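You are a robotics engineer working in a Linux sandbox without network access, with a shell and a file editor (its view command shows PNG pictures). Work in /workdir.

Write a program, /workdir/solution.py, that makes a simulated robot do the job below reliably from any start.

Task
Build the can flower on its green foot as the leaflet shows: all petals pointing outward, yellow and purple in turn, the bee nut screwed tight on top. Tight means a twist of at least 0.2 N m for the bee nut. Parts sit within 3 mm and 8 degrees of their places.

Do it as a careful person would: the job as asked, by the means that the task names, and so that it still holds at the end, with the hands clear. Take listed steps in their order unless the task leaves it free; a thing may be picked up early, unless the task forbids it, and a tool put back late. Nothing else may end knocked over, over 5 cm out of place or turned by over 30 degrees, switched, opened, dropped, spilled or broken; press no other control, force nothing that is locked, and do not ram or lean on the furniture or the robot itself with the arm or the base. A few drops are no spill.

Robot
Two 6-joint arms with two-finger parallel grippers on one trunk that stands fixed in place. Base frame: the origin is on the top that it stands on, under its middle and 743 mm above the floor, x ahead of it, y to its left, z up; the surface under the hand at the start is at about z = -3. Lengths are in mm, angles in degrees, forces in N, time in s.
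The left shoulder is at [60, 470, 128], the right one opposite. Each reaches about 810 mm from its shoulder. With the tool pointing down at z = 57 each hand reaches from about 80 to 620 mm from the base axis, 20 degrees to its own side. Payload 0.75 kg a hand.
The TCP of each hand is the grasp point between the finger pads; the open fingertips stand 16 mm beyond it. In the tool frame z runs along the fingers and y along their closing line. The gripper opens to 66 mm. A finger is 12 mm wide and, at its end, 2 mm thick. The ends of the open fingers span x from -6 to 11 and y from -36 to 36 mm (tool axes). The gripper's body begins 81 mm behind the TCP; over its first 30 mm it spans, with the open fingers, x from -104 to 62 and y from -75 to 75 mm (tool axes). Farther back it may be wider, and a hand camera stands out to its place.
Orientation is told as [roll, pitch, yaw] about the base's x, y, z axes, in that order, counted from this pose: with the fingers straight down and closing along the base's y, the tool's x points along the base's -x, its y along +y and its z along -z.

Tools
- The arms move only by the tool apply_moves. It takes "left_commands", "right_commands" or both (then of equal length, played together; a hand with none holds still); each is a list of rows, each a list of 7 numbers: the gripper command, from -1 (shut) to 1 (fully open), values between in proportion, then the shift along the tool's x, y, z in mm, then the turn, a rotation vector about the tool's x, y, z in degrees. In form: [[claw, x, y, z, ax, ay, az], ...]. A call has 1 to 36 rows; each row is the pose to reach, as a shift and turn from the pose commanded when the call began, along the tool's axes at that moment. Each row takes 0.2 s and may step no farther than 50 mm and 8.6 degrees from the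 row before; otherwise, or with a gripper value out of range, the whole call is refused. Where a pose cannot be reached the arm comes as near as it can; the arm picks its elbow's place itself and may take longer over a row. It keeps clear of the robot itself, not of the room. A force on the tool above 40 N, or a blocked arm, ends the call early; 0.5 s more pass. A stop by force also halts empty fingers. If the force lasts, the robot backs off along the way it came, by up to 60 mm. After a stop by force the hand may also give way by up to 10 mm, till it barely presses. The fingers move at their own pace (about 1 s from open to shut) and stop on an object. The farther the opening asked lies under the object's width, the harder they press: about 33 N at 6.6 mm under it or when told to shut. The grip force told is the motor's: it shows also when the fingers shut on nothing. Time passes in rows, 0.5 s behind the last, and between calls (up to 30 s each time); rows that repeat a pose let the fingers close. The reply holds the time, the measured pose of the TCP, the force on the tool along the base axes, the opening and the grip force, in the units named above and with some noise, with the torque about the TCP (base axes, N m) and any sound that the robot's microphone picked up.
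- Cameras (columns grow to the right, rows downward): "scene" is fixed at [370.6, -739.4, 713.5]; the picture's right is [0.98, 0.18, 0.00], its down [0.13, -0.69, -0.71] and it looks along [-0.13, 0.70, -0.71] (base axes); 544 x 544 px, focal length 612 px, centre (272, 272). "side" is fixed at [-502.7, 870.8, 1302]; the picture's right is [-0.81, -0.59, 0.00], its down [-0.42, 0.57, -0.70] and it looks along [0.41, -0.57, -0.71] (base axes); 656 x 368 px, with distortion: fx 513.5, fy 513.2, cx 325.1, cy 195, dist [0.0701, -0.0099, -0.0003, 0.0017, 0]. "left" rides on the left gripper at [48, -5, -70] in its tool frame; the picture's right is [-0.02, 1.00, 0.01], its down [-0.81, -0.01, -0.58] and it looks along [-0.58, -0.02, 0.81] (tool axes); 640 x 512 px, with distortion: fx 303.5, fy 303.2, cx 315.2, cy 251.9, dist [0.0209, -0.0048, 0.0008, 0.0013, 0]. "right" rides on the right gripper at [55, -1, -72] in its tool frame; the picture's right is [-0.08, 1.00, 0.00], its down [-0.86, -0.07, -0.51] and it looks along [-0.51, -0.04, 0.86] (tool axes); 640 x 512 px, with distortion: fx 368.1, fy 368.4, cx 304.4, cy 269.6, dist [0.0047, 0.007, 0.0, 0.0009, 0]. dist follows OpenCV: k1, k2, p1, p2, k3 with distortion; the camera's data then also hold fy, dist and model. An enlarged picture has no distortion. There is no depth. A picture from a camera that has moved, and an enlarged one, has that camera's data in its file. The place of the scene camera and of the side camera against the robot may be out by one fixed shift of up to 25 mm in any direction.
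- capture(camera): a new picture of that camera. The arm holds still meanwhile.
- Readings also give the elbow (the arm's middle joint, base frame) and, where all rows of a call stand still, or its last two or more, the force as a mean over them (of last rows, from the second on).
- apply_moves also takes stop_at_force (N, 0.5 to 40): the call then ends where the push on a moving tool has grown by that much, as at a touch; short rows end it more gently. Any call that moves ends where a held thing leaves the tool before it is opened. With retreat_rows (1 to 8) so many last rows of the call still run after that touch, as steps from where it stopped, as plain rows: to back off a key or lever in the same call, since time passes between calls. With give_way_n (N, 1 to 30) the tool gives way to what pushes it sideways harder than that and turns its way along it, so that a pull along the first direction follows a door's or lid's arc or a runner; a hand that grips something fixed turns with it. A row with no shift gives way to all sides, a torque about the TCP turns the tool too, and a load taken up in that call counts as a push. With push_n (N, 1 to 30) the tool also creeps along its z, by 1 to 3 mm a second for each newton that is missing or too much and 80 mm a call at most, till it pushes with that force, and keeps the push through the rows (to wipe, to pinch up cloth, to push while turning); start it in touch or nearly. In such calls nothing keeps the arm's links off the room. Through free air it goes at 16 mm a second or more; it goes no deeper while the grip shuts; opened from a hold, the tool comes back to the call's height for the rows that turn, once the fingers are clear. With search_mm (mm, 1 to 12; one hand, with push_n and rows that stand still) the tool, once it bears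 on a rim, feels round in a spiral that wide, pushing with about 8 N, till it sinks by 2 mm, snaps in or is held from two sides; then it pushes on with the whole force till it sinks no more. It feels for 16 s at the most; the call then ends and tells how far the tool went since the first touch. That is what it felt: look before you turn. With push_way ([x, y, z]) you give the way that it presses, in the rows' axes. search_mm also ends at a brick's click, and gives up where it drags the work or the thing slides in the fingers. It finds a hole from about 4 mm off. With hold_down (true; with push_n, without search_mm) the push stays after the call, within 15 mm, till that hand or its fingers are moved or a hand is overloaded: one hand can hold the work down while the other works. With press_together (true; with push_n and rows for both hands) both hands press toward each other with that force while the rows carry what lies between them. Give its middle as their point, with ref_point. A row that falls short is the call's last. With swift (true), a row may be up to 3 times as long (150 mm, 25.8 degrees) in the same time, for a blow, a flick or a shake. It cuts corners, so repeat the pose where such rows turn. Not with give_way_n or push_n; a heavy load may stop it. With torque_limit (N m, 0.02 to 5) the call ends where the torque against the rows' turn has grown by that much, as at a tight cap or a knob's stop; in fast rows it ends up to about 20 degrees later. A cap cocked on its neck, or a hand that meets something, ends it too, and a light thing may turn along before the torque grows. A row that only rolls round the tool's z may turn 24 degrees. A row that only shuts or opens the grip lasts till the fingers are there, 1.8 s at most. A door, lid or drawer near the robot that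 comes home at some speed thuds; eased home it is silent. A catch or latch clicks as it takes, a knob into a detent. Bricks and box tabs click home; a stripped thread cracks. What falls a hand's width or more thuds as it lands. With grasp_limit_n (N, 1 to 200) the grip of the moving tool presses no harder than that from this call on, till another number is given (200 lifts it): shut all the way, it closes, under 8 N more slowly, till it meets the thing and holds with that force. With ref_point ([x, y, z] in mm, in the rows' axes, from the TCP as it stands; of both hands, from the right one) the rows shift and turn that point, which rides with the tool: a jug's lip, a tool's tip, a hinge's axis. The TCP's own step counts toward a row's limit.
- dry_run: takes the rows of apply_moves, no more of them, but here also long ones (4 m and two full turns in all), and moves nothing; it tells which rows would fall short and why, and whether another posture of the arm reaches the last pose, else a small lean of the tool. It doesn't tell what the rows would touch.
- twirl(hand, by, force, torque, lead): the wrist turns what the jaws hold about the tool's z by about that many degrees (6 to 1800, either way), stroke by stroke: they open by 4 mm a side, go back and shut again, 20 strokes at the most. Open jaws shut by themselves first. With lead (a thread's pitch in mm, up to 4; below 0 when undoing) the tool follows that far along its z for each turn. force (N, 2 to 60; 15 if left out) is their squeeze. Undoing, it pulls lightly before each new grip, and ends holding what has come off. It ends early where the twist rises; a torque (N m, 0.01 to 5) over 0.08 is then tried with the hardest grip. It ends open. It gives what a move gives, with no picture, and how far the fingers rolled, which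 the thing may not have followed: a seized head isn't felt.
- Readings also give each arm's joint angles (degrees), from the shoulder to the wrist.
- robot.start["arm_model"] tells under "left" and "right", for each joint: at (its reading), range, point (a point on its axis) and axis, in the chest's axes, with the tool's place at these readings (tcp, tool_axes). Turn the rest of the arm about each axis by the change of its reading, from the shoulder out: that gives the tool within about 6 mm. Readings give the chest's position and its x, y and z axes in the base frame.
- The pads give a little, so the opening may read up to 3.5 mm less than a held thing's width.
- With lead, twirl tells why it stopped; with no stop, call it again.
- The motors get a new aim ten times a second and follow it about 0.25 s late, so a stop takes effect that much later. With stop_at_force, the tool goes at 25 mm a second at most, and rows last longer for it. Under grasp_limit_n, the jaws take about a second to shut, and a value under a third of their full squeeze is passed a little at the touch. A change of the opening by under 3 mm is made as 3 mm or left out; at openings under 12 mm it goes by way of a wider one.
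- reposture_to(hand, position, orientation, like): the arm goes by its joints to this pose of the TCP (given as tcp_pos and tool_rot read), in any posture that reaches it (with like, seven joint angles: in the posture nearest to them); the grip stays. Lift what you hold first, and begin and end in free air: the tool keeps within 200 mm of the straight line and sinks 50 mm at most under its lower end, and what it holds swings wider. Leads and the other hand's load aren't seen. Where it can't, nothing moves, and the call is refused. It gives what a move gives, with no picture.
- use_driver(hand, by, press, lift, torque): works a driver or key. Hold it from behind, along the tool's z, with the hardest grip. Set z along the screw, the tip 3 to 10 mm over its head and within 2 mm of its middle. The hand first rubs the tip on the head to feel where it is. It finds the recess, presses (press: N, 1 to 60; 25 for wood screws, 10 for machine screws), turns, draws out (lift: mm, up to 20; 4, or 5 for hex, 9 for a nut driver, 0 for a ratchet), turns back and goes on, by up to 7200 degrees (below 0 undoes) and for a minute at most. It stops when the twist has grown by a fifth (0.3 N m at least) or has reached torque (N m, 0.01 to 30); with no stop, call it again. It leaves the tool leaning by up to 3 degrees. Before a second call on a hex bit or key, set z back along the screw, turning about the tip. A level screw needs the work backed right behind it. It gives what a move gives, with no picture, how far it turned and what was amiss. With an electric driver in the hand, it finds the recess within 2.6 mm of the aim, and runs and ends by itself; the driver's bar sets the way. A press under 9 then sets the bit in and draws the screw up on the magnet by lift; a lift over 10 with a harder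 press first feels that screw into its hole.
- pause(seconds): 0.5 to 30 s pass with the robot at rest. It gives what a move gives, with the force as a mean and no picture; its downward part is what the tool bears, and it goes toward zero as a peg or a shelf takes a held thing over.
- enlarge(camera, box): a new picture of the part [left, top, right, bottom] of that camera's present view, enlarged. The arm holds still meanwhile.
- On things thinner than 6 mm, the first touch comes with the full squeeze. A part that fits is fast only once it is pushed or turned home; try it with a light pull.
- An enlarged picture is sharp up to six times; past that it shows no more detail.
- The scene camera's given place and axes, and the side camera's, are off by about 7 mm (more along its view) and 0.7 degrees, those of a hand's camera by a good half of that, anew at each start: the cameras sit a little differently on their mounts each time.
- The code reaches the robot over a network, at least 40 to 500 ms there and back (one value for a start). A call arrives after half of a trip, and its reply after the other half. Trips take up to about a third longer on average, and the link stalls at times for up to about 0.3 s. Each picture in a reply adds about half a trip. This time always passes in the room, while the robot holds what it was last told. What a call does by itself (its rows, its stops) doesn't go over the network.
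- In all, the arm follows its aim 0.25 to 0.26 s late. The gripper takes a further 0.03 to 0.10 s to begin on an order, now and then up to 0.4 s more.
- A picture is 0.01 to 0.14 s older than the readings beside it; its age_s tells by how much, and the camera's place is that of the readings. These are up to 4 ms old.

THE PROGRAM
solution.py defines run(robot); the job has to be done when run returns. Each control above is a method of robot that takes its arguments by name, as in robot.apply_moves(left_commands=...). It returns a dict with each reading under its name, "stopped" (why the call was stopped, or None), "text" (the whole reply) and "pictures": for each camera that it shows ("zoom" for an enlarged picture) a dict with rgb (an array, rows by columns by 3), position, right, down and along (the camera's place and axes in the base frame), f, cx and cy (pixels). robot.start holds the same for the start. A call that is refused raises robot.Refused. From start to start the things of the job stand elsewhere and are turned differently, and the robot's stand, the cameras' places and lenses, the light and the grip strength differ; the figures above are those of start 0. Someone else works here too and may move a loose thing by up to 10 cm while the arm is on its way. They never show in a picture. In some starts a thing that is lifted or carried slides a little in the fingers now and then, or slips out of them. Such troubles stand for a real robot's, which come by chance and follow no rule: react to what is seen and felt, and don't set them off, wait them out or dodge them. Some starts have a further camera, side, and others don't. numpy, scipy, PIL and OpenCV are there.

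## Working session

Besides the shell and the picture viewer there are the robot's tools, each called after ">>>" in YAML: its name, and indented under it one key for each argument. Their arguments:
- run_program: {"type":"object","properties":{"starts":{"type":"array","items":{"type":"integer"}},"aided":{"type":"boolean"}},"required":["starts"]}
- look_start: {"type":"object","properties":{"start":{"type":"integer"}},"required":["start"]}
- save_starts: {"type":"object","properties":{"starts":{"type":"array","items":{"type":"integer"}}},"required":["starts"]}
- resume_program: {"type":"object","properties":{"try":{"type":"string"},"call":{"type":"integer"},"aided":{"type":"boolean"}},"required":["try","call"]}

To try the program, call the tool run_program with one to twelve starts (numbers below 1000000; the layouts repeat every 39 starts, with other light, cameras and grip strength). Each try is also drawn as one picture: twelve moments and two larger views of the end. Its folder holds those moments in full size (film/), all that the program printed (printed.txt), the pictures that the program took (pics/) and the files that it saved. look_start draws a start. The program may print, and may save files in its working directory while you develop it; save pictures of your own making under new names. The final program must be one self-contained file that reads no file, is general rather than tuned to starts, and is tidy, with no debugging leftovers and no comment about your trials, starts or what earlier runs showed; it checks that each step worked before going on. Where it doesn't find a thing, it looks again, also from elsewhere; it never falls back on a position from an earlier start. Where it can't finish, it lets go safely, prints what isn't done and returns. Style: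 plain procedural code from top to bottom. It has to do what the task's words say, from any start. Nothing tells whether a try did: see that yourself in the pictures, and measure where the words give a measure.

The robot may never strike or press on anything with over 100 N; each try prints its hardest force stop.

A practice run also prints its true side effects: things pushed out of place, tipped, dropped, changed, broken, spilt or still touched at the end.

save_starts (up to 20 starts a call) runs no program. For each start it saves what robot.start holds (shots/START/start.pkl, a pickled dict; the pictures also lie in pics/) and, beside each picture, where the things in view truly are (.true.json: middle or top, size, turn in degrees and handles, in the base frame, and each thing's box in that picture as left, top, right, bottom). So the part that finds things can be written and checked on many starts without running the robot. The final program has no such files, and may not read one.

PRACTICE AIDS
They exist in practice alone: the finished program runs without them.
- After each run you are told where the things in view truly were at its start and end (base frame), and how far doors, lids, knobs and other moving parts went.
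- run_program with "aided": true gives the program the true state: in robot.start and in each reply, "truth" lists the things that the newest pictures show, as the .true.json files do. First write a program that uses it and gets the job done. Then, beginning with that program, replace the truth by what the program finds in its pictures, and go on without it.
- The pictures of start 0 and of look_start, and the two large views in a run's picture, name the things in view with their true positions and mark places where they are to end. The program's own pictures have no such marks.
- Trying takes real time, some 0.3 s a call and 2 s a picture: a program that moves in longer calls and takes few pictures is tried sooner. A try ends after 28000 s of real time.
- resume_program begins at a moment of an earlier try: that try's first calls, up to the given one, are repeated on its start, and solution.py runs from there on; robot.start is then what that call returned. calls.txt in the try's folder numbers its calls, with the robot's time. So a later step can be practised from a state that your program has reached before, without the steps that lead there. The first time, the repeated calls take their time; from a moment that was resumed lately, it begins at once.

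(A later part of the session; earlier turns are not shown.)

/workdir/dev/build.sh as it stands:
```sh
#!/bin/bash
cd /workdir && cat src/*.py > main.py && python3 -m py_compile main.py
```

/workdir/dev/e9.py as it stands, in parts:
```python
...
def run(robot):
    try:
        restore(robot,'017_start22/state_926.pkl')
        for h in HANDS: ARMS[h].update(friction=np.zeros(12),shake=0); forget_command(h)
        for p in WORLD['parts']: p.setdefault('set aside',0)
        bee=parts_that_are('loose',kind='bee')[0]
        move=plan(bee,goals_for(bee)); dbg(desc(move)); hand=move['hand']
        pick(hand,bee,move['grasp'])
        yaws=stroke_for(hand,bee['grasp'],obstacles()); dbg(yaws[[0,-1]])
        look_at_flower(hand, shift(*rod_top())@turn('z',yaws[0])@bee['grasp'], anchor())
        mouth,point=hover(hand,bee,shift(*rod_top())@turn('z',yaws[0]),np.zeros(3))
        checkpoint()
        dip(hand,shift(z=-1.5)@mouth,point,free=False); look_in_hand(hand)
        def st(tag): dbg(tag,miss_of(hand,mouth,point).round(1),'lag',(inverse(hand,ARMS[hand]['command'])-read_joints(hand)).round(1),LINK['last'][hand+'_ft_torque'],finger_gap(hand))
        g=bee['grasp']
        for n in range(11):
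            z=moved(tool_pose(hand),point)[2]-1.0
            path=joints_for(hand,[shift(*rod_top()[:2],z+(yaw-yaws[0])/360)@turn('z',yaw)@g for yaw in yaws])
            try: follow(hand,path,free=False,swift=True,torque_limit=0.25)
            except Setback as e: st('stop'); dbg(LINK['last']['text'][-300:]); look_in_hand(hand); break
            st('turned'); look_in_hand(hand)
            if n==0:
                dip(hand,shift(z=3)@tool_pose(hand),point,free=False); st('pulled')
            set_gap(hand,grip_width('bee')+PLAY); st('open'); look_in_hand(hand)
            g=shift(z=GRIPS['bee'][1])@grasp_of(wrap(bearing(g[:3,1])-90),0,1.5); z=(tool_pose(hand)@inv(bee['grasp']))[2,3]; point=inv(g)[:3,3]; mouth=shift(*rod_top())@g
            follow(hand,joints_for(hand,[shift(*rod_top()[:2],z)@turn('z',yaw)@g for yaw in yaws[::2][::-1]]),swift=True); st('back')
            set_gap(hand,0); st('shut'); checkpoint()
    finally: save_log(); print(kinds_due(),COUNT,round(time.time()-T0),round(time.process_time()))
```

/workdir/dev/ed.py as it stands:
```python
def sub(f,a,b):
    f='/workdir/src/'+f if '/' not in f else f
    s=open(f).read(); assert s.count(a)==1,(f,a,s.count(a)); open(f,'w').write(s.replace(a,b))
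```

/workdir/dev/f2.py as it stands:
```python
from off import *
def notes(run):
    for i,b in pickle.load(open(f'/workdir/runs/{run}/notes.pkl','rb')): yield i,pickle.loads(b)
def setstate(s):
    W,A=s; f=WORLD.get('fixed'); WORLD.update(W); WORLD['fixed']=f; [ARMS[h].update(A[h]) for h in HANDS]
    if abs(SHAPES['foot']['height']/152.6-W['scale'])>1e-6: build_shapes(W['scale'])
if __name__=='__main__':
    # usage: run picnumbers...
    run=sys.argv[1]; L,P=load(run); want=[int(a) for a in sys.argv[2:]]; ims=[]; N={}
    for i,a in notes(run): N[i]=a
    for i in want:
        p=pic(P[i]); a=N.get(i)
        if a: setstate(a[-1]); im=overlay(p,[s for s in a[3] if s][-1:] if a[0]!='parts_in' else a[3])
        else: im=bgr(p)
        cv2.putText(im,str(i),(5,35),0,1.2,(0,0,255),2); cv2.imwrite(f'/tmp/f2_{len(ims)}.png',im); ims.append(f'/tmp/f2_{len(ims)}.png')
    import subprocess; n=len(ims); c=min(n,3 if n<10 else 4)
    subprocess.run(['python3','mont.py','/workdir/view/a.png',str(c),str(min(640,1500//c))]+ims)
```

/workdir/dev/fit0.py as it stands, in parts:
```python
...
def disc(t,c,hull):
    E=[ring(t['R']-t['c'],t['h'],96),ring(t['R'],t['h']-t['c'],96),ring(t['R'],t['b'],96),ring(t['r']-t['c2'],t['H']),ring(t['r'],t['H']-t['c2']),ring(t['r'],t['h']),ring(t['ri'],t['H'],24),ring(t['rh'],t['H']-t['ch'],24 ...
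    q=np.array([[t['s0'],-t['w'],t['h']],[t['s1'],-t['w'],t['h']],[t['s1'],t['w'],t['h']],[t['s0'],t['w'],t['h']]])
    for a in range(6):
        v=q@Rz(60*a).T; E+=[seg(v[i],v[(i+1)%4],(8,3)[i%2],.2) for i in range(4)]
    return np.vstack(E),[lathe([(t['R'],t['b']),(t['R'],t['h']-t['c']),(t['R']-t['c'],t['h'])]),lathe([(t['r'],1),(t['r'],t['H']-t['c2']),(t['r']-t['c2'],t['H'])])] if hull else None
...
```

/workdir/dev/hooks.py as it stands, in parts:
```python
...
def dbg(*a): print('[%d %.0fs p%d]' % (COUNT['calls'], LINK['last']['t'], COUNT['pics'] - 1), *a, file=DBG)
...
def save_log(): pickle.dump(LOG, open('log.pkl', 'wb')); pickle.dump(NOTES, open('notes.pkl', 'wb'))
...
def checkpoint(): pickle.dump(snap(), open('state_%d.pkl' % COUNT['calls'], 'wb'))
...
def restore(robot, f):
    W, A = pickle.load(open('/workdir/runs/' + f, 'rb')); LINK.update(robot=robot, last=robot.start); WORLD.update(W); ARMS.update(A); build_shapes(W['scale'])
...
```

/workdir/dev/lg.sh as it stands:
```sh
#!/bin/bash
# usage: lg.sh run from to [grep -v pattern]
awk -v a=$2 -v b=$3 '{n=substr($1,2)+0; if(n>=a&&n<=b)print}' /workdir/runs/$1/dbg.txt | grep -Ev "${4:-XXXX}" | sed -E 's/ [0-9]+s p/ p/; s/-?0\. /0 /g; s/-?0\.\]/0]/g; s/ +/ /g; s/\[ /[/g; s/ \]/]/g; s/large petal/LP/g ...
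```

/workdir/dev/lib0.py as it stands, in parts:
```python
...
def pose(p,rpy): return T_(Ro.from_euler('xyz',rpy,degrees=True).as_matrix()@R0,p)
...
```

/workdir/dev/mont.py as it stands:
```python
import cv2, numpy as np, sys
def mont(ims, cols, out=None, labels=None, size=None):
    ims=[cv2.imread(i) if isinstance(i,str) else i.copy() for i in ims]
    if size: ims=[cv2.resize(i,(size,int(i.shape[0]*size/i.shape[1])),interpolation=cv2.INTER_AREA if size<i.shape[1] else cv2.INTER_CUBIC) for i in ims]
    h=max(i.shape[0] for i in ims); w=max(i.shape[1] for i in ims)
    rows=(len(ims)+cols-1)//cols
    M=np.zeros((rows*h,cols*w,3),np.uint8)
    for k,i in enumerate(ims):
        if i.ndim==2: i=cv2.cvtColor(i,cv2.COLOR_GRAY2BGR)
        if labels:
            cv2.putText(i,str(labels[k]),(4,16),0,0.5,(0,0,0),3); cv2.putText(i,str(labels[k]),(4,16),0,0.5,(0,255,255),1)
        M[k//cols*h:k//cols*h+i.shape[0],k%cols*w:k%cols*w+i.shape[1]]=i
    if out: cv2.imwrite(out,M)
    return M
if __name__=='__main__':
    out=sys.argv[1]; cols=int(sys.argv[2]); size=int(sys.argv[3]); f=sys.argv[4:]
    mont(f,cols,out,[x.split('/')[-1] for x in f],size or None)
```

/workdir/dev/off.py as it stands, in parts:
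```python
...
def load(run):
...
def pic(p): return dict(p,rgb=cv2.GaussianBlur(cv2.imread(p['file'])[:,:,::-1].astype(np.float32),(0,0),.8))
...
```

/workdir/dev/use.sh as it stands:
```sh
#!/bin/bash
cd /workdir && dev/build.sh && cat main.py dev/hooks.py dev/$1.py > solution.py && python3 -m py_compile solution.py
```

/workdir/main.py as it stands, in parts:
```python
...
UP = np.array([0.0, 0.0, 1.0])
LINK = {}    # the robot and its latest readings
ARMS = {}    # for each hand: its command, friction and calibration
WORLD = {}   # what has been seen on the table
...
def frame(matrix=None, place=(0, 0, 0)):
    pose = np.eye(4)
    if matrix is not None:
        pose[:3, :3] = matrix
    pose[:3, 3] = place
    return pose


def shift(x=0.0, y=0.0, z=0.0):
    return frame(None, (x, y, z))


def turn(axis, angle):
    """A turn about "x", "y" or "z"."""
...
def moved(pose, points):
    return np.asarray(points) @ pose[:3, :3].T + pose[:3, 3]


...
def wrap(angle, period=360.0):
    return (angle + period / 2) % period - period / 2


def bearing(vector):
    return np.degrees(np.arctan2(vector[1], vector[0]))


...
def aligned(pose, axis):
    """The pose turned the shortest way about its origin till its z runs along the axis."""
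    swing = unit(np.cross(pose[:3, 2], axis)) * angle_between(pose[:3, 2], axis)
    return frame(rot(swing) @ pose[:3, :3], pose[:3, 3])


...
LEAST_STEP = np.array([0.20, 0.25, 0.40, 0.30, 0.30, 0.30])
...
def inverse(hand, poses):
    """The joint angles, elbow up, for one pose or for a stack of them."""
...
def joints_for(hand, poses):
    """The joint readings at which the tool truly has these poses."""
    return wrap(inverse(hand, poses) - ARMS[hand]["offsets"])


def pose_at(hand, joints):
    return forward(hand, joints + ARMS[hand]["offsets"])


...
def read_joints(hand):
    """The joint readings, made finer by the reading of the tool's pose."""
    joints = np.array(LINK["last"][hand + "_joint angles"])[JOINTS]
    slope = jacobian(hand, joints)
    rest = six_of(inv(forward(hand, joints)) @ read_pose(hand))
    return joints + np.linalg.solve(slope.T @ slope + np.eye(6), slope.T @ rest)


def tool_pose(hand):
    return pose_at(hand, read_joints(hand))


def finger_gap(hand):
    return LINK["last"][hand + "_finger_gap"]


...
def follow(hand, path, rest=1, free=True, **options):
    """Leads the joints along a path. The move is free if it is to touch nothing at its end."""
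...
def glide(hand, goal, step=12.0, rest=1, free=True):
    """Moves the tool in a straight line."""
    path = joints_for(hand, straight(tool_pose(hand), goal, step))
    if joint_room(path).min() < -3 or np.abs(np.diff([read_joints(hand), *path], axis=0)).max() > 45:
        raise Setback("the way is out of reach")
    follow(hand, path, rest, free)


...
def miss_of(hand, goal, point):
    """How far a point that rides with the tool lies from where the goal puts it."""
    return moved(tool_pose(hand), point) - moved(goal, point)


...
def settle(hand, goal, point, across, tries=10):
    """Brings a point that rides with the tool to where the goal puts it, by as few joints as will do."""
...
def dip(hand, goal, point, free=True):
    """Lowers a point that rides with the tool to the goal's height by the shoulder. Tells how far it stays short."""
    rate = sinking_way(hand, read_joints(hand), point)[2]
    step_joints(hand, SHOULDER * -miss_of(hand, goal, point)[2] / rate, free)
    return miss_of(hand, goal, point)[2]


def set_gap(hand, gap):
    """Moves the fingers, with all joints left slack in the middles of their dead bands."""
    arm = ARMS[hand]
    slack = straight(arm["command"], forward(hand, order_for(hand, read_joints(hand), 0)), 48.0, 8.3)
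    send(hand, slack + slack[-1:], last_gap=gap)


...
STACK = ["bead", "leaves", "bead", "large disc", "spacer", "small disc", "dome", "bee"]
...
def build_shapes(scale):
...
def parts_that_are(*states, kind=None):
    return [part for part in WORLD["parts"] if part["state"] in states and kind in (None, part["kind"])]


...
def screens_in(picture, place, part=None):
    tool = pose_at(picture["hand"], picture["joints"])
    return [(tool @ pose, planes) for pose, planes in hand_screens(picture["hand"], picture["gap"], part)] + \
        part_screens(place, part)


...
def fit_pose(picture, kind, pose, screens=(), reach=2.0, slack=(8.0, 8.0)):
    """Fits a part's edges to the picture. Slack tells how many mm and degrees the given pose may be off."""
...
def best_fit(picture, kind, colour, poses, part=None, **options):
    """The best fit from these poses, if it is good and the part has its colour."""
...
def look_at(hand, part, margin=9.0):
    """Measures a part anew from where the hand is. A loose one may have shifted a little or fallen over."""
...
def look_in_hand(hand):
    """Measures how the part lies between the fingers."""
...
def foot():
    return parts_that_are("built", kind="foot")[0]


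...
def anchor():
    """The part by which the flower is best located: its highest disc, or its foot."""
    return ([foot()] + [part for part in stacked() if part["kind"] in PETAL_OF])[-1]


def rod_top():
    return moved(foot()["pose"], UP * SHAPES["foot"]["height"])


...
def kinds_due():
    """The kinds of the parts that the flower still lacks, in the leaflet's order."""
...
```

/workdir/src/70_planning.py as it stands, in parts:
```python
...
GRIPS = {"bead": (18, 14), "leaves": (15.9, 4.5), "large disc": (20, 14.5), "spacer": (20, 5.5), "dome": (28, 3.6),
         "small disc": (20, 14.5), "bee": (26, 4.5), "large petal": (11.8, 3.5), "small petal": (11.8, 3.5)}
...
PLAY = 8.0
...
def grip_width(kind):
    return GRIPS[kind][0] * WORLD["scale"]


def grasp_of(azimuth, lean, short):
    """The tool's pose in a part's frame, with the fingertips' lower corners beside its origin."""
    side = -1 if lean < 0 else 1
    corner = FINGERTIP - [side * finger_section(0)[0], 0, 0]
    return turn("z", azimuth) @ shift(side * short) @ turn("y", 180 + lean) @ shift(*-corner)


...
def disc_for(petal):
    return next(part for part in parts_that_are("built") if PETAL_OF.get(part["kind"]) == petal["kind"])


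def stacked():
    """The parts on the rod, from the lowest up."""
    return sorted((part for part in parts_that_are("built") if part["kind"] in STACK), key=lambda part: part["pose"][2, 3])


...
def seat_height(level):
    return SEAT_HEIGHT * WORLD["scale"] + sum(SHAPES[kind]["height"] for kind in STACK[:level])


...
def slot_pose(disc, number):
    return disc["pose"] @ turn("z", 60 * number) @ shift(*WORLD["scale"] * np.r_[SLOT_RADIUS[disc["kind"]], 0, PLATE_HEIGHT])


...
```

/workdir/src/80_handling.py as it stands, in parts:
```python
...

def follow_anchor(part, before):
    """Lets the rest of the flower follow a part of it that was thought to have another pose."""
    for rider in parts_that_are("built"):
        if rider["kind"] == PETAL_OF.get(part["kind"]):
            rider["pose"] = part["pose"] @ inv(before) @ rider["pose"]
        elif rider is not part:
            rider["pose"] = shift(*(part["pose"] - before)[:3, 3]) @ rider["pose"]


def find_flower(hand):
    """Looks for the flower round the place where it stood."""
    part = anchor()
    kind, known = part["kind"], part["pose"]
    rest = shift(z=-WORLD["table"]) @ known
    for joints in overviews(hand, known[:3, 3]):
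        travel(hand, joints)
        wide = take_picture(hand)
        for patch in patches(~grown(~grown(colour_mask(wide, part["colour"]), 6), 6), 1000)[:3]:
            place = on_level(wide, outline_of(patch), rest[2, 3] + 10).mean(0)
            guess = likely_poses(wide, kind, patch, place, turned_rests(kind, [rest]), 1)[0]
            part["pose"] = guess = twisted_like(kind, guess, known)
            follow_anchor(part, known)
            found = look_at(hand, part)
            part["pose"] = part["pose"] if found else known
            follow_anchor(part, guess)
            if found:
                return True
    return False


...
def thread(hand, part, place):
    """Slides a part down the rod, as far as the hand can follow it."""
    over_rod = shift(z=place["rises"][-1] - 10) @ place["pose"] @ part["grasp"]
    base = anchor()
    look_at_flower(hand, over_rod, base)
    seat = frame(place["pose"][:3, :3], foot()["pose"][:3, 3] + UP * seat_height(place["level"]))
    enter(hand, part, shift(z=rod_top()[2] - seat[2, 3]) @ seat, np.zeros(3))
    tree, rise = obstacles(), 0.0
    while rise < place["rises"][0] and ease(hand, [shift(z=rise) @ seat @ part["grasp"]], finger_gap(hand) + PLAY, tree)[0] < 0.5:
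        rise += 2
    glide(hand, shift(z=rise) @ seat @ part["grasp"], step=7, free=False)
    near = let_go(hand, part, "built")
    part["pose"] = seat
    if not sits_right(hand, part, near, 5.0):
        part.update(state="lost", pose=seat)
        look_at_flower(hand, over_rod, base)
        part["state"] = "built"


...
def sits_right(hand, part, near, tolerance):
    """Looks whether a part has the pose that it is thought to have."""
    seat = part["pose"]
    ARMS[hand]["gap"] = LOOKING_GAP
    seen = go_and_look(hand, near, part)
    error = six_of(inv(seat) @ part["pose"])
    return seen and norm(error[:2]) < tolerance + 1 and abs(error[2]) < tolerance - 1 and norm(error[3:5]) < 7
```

```bash
cd /workdir && dev/lg.sh 028_start22 0 999 | sed -E 's/lag \[[^]]* ([^ ]+)\] \[[^]]*, ([^ ]+)\]/roll \1 tq \2/' | head -90
```

```text
[0 p-1] 0.0 l az 30 lean -0 steps 1
[3 p0] look_at bee T [0.83/1.00] [0 0.1 -0.6] [-0.2 0 0]
[6 p0] settle 1.5 1 [1.1 -1.4 0.3] [0.5 1. 0.1]
[7 p0] settle 0.8 0 [0 -0.2 -1.3] 
[8 p0] dip 2.7 [0.4 -1.4 0.1]
[11 p1] in_hand T [0.82/0.60] gap 24.1 [-0.1 -0.2 -0.1] [-0.1 -2.6 0]
[11 p1] [-280 -610]
[13 p2] look_at small disc T [0.91/0.21] [-1.6 0.4 0.4] [0 -0.1 0]
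[15 p3] in_hand T [0.78/0.60] gap 24.1 [0 0 0.1] [0.1 0.2 0]
[17 p3] settle 0.5 1 [-0.6 -2. 0.9] [-0.4 0.3 1.7]
[18 p3] dip push 10.2 [0.1 0.1 2.8]
[19 p4] in_hand T [0.76/0.60] gap 24.1 [0 0.1 0.1] [-0.2 -0.2 0]
[20 p4] turned [-1.7 -2.4 1.2] roll -0.3 tq 0.02 24.1
[21 p5] in_hand T [0.85/0.59] gap 24.1 [0 -0.1 -0.3] [0.4 -0.8 0]
[22 p5] dip push -3.0 [0 0.4 -1.9]
[22 p5] pulled [-1.7 -2.1 2.3] roll 0 tq -0.03 24.1
[23 p5] open [-2. -2.1 3.2] roll 0.1 tq -0.04 33.1
[24 p6] in_hand False [None, None] gap 33.1 [0 0 0] [0 0 0]
[25 p6] back [1.7 0.7 2.8] roll 0.2 tq -0.03 33.1
[26 p6] shut [1.6 0.7 2.8] roll 0 tq -0.01 0.0
[27 p6] turned [-0.7 -0.1 -1.8] roll -0.3 tq 0.02 0.0
[28 p7] in_hand False [None, None] gap 0.0 [0 0 0] [0 0 0]
[29 p7] open [-0.7 0 -1.8] roll 0 tq 0.04 33.1
[30 p8] in_hand False [None, None] gap 33.1 [0 0 0] [0 0 0]
[31 p8] back [1.2 -0.7 -0.6] roll 0.2 tq -0.01 33.1
[32 p8] shut [0.7 -0.3 0.2] roll 0 tq -0.02 0.0
[33 p8] turned [-0.7 -1.2 -4.1] roll -0.2 tq 0.0 0.0
[34 p9] in_hand False [None, None] gap 0.0 [0 0 0] [0 0 0]
[35 p9] open [-1.2 -1.5 -4.] roll 0 tq 0.0 33.1
[36 p10] in_hand False [None, None] gap 33.1 [0 0 0] [0 0 0]
[37 p10] back [-0.6 1.1 -2.8] roll 0.3 tq 0.0 33.1
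[38 p10] shut [-0.1 0.6 -0.3] roll 0 tq -0.02 0.0
[39 p10] turned [-0.9 -1. -4.1] roll -0.2 tq -0.02 0.0
[40 p11] in_hand False [None, None] gap 0.0 [0 0 0] [0 0 0]
[41 p11] open [-1. -1.1 -3.5] roll 0 tq -0.01 33.1
[42 p12] in_hand False [None, None] gap 33.1 [0 0 0] [0 0 0]
[43 p12] back [0.5 -1. -1.2] roll 0.2 tq -0.04 33.1
[44 p12] shut [0.5 -0.9 -1.3] roll 0 tq 0.02 0.0
[45 p12] turned [-0.6 0.5 -4.] roll -0.1 tq 0.03 0.0
[46 p13] in_hand False [None, None] gap 0.0 [0 0 0] [0 0 0]
[47 p13] open [-0.6 0.4 -3.9] roll 0 tq 0.01 33.1
[48 p14] in_hand False [None, None] gap 33.1 [0 0 0] [0 0 0]
[49 p14] back [0.1 0.2 -3.9] roll 0 tq -0.02 33.1
[50 p14] shut [0.1 0.2 -3.9] roll -0.1 tq 0.0 0.0
[51 p14] turned [2. 2.9 -5.2] roll -0.2 tq 0.03 0.0
[52 p15] in_hand False [None, None] gap 0.0 [0 0 0] [0 0 0]
[53 p15] open [1.9 2.9 -5.1] roll -0.2 tq 0.02 33.1
[54 p16] in_hand False [None, None] gap 33.1 [0 0 0] [0 0 0]
[55 p16] back [-1.3 -0.6 -5.] roll -0.1 tq -0.03 33.1
[56 p16] shut [-1.3 -1. -4.1] roll -0.1 tq 0.0 0.0
[57 p16] turned [2.9 3.2 -6.7] roll -0.4 tq -0.02 0.0
[58 p17] in_hand False [None, None] gap 0.0 [0 0 0] [0 0 0]
[59 p17] open [2.4 3.8 -6.6] roll -0.1 tq -0.04 33.1
[60 p18] in_hand False [None, None] gap 33.1 [0 0 0] [0 0 0]
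[61 p18] back [0.2 -0.9 -7.2] roll 0.2 tq 0.0 33.1
[62 p18] shut [-1.1 -1.9 -7.] roll 0 tq 0.03 0.0
[63 p18] turned [3.5 3.8 -7.4] roll 0 tq 0.01 0.0
[64 p19] in_hand False [None, None] gap 0.0 [0 0 0] [0 0 0]
[65 p19] open [4.5 4.6 -6.5] roll 0 tq -0.02 33.1
[66 p20] in_hand False [None, None] gap 33.1 [0 0 0] [0 0 0]
[67 p20] back [0.1 -0.5 -7.8] roll 0.1 tq -0.02 33.1
[68 p20] shut [-0.2 -0.9 -7.8] roll 0 tq 0.01 0.0
[69 p20] turned [2. 4.9 -9.4] roll -0.6 tq -0.01 0.0
[70 p21] in_hand False [None, None] gap 0.0 [0 0 0] [0 0 0]
[71 p21] open [10.8 12. -7.5] roll 0.1 tq 0.01 32.2
[72 p22] in_hand False [None, None] gap 32.2 [0 0 0] [0 0 0]
[73 p22] back [-0.2 -0.1 -9.] roll 0.1 tq -0.01 33.1
[74 p22] shut [0.1 0.5 -9.2] roll 0 tq 0.03 4.9
[75 p22] STOPPED apply_moves stopped in row 3 (left hand): the held thing left the tool; the commanded pose is now the measured one
[75 p22] stop [-1.2 -2.7 -9.8] roll 0 tq -0.06 0.0
[75 p22] 
right_elbow: [-29.0, -451.0, 420.0]
left joints allow a turn about the tools z of: [320.0, -20.0]
chest position: [0.0, 0.2, 127.9]
chest axes: [[1.0, 0.0, 0.0], [0.0, 1.0, 0.0], [0.0, 0.0, 1.0]]
stopped in row 3 (left hand): the held thing left the tool; the commanded pose is now the measured one
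[76 p23] in_hand False [None, None] gap 0.0 [0 0 0] [0 0 0]
```

```bash
cd /workdir && python3 dev/mont.py view/a.png 4 400 $(ls runs/028_start22/pics/*zoom.png | sort -t/ -k4 -n | sed -n '5,7p') $(ls runs/028_start22/film/*.png | tail -1)
```

```text
(no output)
```

View /workdir/view/a.png

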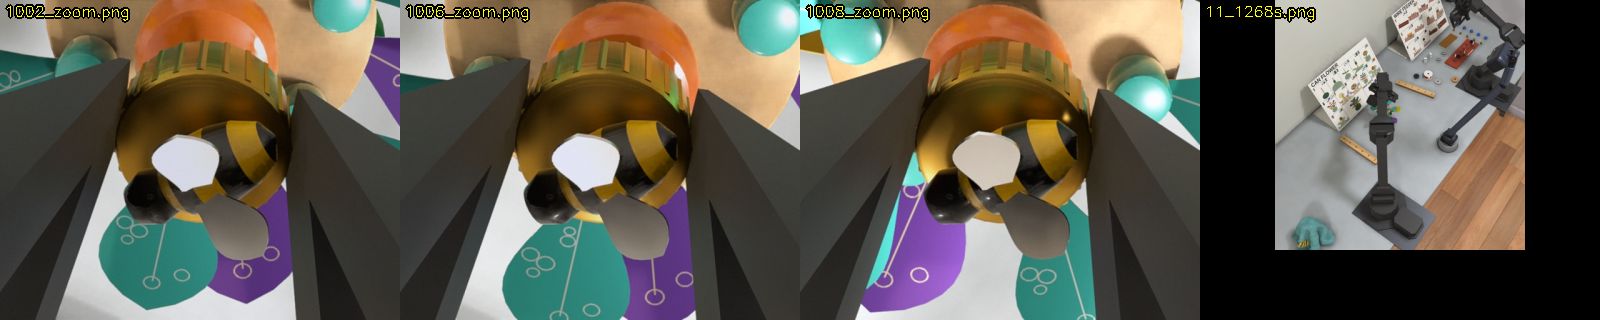

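```bash
cd /workdir/dev && export OMP_NUM_THREADS=1 && cat > g5.py <<'EOF'
from f2 import *
run=sys.argv[1]; L,P=load(run); W,A=pickle.load(open(glob.glob(f'/workdir/runs/{run}/state_{sys.argv[2]}.pkl')[0],'rb')); WORLD.update(W); ARMS.update(A); build_shapes(W['scale'])
bee=ARMS['left']['load']; dome=parts_that_are('built',kind='dome')[0]; disc=anchor(); print(rod_top(),dome['pose'][:3,3],disc['pose'][:3,3],foot()['pose'][:3,3],W['scale'],W['table'])
for i in map(int,sys.argv[3:]):
    p=pic(P[i]); T=pose_at('left',p['joints']); pose=T@inv(bee['grasp']); out=[]
    b=best_fit(p,'bee','brass',[pose,pose@turn('y',8),pose@turn('y',-8)],bee,reach=4,slack=(3.,6.))
    if not b: print(i,None); continue
    g0=bee['grasp']; bee['grasp']=inv(b['pose'])@T
    for part in (dome,disc):
        sc=screens_in(p,part['pose'][:3,3],part); s=fit_pose(p,part['kind'],part['pose'],sc,4,(3.,1.)); s=fit_pose(p,part['kind'],s['pose'],sc,1.2,(3.,1.))
        out+=['%.2f'%s['score'],(s['pose'][:3,3]-rod_top()).round(1)]
    print(i,'bee %.2f'%b['score'],(b['pose'][:3,3]-rod_top()).round(1),np.degrees(b['pose'][:2,2]).round(1),'inhand',(inv(T)@b['pose'])[:3,3].round(1),*out); bee['grasp']=g0
EOF
ls ../runs/022_start22/*.pkl; python3 g5.py 022_start22 28 4 5 6 7 8 9 10;  python3 g5.py 028_start22 17 3 4 5
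```

```text
../runs/022_start22/log.pkl
../runs/022_start22/notes.pkl
../runs/022_start22/state_28.pkl
../runs/022_start22/state_34.pkl
[346.96  79.47 147.36] [344.49  81.06 126.47] [344.84  80.77 105.48] [346.96  79.47  -0.11] 0.9663838527145658 0.11825938709498902
4 None
5 bee 0.83 [ 0.1 -0.1  3.2] [-0.5  0.2] inhand [-0.2 -0.2 17.8] 0.89 [ -2.4   1.7 -20.5] 1.00 [ -2.    1.5 -41.3]
6 bee 0.78 [ 0.  -0.4  1.4] [-0.5  0.6] inhand [ 0.  -0.3 19.4] 0.85 [ -2.2   1.1 -20.7] 0.96 [ -1.7   0.8 -42. ]
7 bee 0.82 [ 0.2 -0.3  1. ] [0.3 0.7] inhand [ 0.2 -0.3 18.9] 0.88 [ -2.4   1.3 -20.3] 0.96 [ -2.    1.1 -41.4]
8 None
9 bee 0.84 [-2.7  0.6 -2.3] [ 0.9 -1.2] inhand [ 5.   1.  20.8] 0.90 [ -2.5   0.8 -20.4] 0.61 [ -2.    1.  -41.3]
10 bee 0.69 [-0.8  3.7  1.7] [ 3.2 -9.1] inhand [ 5.  -2.6 15.3] 0.85 [ -0.7   2.8 -21.1] 0.47 [  0.    2.  -41.2]
[347.44  79.47 147.65] [344.97  81.05 126.75] [345.32  80.76 105.76] [347.44  79.47   0.18] 0.9663838527145658 0.11825938709498902
3 None
4 bee 0.82 [0.1 0.1 1.3] [ 0.1 -0.8] inhand [-0.5 -0.2 20.9] 0.24 [ -1.8   3.  -19.8] 0.00 [ -2.1   1.3 -41.9]
5 bee 0.76 [-1.8 -2.4  1.1] [0. 0.] inhand [-0.5 -0.1 21. ] 0.95 [ -4.6  -2.3 -21.2] 0.00 [ -2.1   1.3 -41.9]
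```

```bash
cd /workdir && python3 - <<'EOF'
import sys; sys.path.insert(0,'/workdir/dev')
from ed import sub
f='/workdir/src/80_handling.py'; s=open(f).read()
a=s.index('def follow_anchor'); b=s.index('def find_flower')
s=s[:a]+'''def follow_anchor(part):
    """Lets the rest of the flower follow the pose of its foot or of one of its discs."""
    rings = [foot()] + stacked()
    heights = [0.0] + [seat_height(ring["level"]) for ring in rings[1:]]
    base = part["pose"][:3, 3] - UP * heights[[ring is part for ring in rings].index(True)]
    for ring, height in zip(rings, heights):
        ring["pose"] = frame(ring["pose"][:3, :3], base + UP * height)
    for petal in parts_that_are("built"):
        if "petal" in petal["kind"]:
            petal["pose"] = slot_pose(disc_for(petal), petal["slot"])


'''+s[b:]
s=s.replace('follow_anchor(part, known)','follow_anchor(part)').replace('follow_anchor(part, guess)','follow_anchor(part)').replace('follow_anchor(part, before)','follow_anchor(part)')
s=s.replace('''    part["pose"] = seat
    if not sits_right(hand, part, near, 5.0):''','''    part.update(pose=seat, level=place["level"])
    if not sits_right(hand, part, near, 5.0):''')
open(f,'w').write(s)
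sub('70_planning.py','key=lambda part: part["pose"][2, 3])','key=lambda part: part["level"])')
s=open('/workdir/dev/e9.py').read()
a=s.index("        dip(hand,shift(z=-1.5)@mouth")
s=s[:a]+'''        def st(tag): dbg(tag,miss_of(hand,mouth,point).round(1),'roll',(inverse(hand,ARMS[hand]['command'])-read_joints(hand)).round(1)[5],LINK['last'][hand+'_ft_torque'][2],finger_gap(hand))
        def see():
            ok=look_in_hand(hand); dbg('nut',((tool_pose(hand)@inv(bee['grasp']))[:3,3]-rod_top()).round(1)); return ok
        def sweep(yaws,z,lead,**k):
            path=joints_for(hand,[shift(*rod_top()[:2],z+lead*(yaw-yaws[0])/360)@turn('z',yaw)@g for yaw in yaws]); q=read_joints(hand)
            follow(hand,q+(path-q)*(np.abs(path-q).max(0)>LEAST_STEP),swift=True,**k)
        for d in (1.5,3,4.5): dip(hand,shift(z=-d)@mouth,point,free=False); see()
        g=bee['grasp']
        for n in range(12):
            try: sweep(yaws,moved(tool_pose(hand),point)[2]-1.5,1,free=False,torque_limit=0.25)
            except Setback as e: st('stop'); see(); break
            st('turned')
            if n==0: dip(hand,shift(z=3)@tool_pose(hand),point,free=False); st('pulled')
            set_gap(hand,grip_width('bee')+PLAY)
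            if not see(): break
            g=shift(z=GRIPS['bee'][1])@grasp_of(wrap(bearing(g[:3,1])-90),0,1.5); z=(tool_pose(hand)@inv(bee['grasp']))[2,3]; point=inv(g)[:3,3]; mouth=shift(*rod_top())@g; bee['grasp']=g
            sweep(yaws[::2][::-1],z,0); st('back')
            set_gap(hand,0); checkpoint()
    finally: save_log(); print(kinds_due(),COUNT,round(time.time()-T0),round(time.process_time()))
'''
s=s.replace("        bee=parts_that_are(","        for i,p in enumerate(sorted((p for p in parts_that_are('built') if p['kind'] in STACK),key=lambda p:p['pose'][2,3])): p['level']=i\n        bee=parts_that_are(")
open('/workdir/dev/e9.py','w').write(s)
EOF
dev/use.sh e9
```

```text
(no output)
```

>>> resume_program:
  try: "017_start22"
  call: 926

```text
start 22: the program ran to its end; ended at 1244 s after 67 calls; force stops 0; side effects: cf nut is still touched; picture: runs/029_start22/film.png
truly, at the start (base frame, mm): flower foot middle [348.0, 81.0, 72.0], turned 180.0 degrees; long stem bead middle [177.0, 193.0, 9.0], turned 70.0 degrees; pair of leaves middle [431.0, 27.0, 4.0], turned -102.0 degrees; long stem bead middle [222.0, 236.0, 9.0], turned -11.0 degrees; large slotted disc middle [403.0, 206.0, 9.0], turned -129.0 degrees; spacer bead middle [320.0, 349.0, 5.0], turned -154.0 degrees; small slotted disc middle [350.0, -85.0, 9.0], turned -140.0 degrees; domed bead middle [454.0, -87.0, 4.0], turned -46.0 degrees; large petal middle [249.0, 11.0, 0.0], turned 81.0 degrees; large petal middle [340.0, -288.0, 12.0], turned -52.0 degrees; large petal middle [141.0, 26.0, 0.0], turned 90.0 degrees; large petal middle [139.0, -241.0, 0.0], turned -149.0 degrees; large petal middle [228.0, -287.0, 8.0], turned -164.0 degrees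; large petal middle [133.0, -118.0, 0.0], turned -153.0 degrees; small petal middle [80.0, 167.0, 9.0], turned -32.0 degrees; small petal middle [529.0, 355.0, 9.0], turned -8.0 degrees
truly, at the end (base frame, mm): flower foot middle [353.0, 74.0, 72.0], turned 60.0 degrees; pair of leaves middle [352.0, 74.0, 43.0], turned 59.0 degrees; long stem bead middle [353.0, 74.0, 26.0], turned -158.0 degrees; large slotted disc middle [352.0, 73.0, 80.0], turned 4.0 degrees; small slotted disc middle [352.0, 73.0, 115.0], turned 105.0 degrees; domed bead middle [352.0, 73.0, 131.0], turned -149.0 degrees; large petal middle [384.0, 31.0, 87.0], turned -74.0 degrees; large petal middle [378.0, 127.0, 83.0], turned 64.0 degrees; large petal middle [319.0, 123.0, 83.0], turned 124.0 degrees; large petal middle [412.0, 77.0, 83.0], turned 4.0 degrees; large petal middle [326.0, 19.0, 83.0], turned -117.0 degrees; large petal middle [292.0, 68.0, 83.0], turned -175.0 degrees; small petal middle [320.0, 41.0, 116.0], turned -134.0 degrees; small petal middle [308.0, 85.0, 116.0], turned 166.0 degrees; small petal middle [340.0, 117.0, 116.0], turned 105.0 degrees; small petal middle [396.0, 61.0, 116.0], turned -15.0 degrees
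['bee'] {'calls': 67, 'pics': 15} 659 5
```

```bash
cd /workdir && dev/lg.sh 029_start22 12 999 'in_hand T' | head -70
```

```text
[14 p1] [-280 -610]
[16 p2] look_at small disc T [0.95/0.21] [-1.7 0.4 0.5] [0 -0.3 0]
[23 p3] settle 0.5 4 [-1.6 0.9 0.5] [0.2 0.1 1.2]
[24 p3] dip push 9.7 [-0.5 -0.4 0.9]
[25 p4] nut [-0.5 -0.1 -0.6]
[26 p4] dip push 2.4 [-0.5 -0.4 2.4]
[27 p5] nut [-0.4 -0.2 -0.3]
[28 p5] dip push 3.9 [-0.5 -0.5 3.9]
[29 p6] nut [-0.5 -0.2 -0.7]
[30 p6] turned [0.3 0 -1.5] roll -0.4 0.06 24.1
[31 p6] dip push -3.0 [0 0 -2.9]
[31 p6] pulled [0.3 0 -1.4] roll -0.0 0.0 24.1
[33 p7] nut [0.1 0.3 -0.9]
[34 p7] back [-0.1 -1.8 -1.1] roll 0.1 -0.03 33.1
[36 p7] turned [0.7 -1.1 -2.4] roll -0.3 0.07 23.8
[38 p8] nut [0.1 -0.3 -1.7]
[39 p8] back [-0.8 1. -2.3] roll 0.1 0.01 33.9
[41 p8] turned [1.2 -0.6 -2.7] roll -0.4 0.06 23.8
[43 p9] nut [2.6 -1.2 -3.2]
[44 p9] back [-1.8 -0.3 -4.1] roll -0.0 -0.02 32.8
[46 p9] turned [3.7 2.7 -3.6] roll -0.5 0.02 24.1
[48 p10] nut [5.3 5.1 -4.2]
[49 p10] back [1.7 0.3 -1.4] roll 0.4 -0.02 33.6
[51 p10] turned [7. 2.4 -2.8] roll -0.4 0.05 22.9
[53 p11] nut [5.8 3.1 -5.1]
[54 p11] back [1.7 1.3 -7.5] roll 0.2 -0.01 33.1
[56 p11] turned [1.4 1. -8.5] roll -0.4 0.06 23.8
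[58 p12] nut [1.9 0.7 -6.1]
[59 p12] back [0.3 0 -4.2] roll 0.0 0.01 33.9
[61 p12] turned [0.4 0.6 -5.] roll -0.2 0.06 23.8
[63 p13] nut [0.5 0.8 -6.1]
[64 p13] back [1.3 0.7 -4.5] roll 0.1 0.01 33.6
[66 p13] STOPPED apply_moves stopped in row 25 (left hand): the held thing left the tool; the commanded pose is now the measured one
[66 p13] stop [11.1 9.6 -6.8] roll -0.1 -0.04 0.0
[67 p14] in_hand False [None, None] gap 0.0 [0 0 0] [0 0 0]
[67 p14] nut [11.1 9.6 -6.8]
```

```bash
cd /workdir
tail -4 runs/029_start22/calls.txt; ls runs/029_start22/*.pkl | tr '\n' ' '; cat > dev/e12.py <<'EOF'
def run(robot):
    try:
        restore(robot,'029_start22/state_65.pkl'); hand='left'; bee=ARMS[hand]['load']; disc=anchor()
        def st(tag): dbg(tag,(tool_pose(hand)@inv(bee['grasp']))[:3,3].round(1),'q',read_joints(hand)[5].round(1),'roll',(inverse(hand,ARMS[hand]['command'])-read_joints(hand)).round(1)[5],LINK['last'][hand+'_ft_torque'][2],LINK['last'][hand+'_ft_force'][2],finger_gap(hand))
        for press in (0,6,12):
            set_gap(hand,34); look_in_hand(hand); nut=aligned(tool_pose(hand)@inv(bee['grasp']),UP)
            g=shift(z=GRIPS['bee'][1])@grasp_of(wrap(bearing(bee['grasp'][:3,1])-90),0,4.6); bee['grasp']=g; p=inv(g)[:3,3]
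            glide(hand,nut@g,step=1); settle(hand,nut@g,p,.7); set_gap(hand,0); look_in_hand(hand); look_at(hand,disc); st('shut')
            if press: dip(hand,shift(z=-press)@tool_pose(hand),p,free=False); st('pressed')
            z=moved(tool_pose(hand),p)[2]-press-nut[2,3]
            for a in ((40,80,120,150,180,200,220) if not press else (4,8,14,22)):
                glide(hand,shift(z=z)@nut@turn('z',-a)@g,free=False); st(a)
                if abs(LINK['last'][hand+'_ft_torque'][2])>.13 and not press: break
            look_in_hand(hand); look_at(hand,disc)
        dbg(LINK['last']['left_gripper_force'])
    finally: save_log(); print(kinds_due(),COUNT,round(time.time()-T0),round(time.process_time()))
EOF
dev/use.sh e12
```

```text
990 1234.1 s apply_moves
991 1235.4 s apply_moves
992 1243.3 s apply_moves
993 1243.5 s enlarge
runs/029_start22/log.pkl runs/029_start22/notes.pkl runs/029_start22/state_23.pkl runs/029_start22/state_35.pkl runs/029_start22/state_40.pkl runs/029_start22/state_45.pkl runs/029_start22/state_50.pkl runs/029_start22/state_55.pkl runs/029_start22/state_60.pkl runs/029_start22/state_65.pkl 
```

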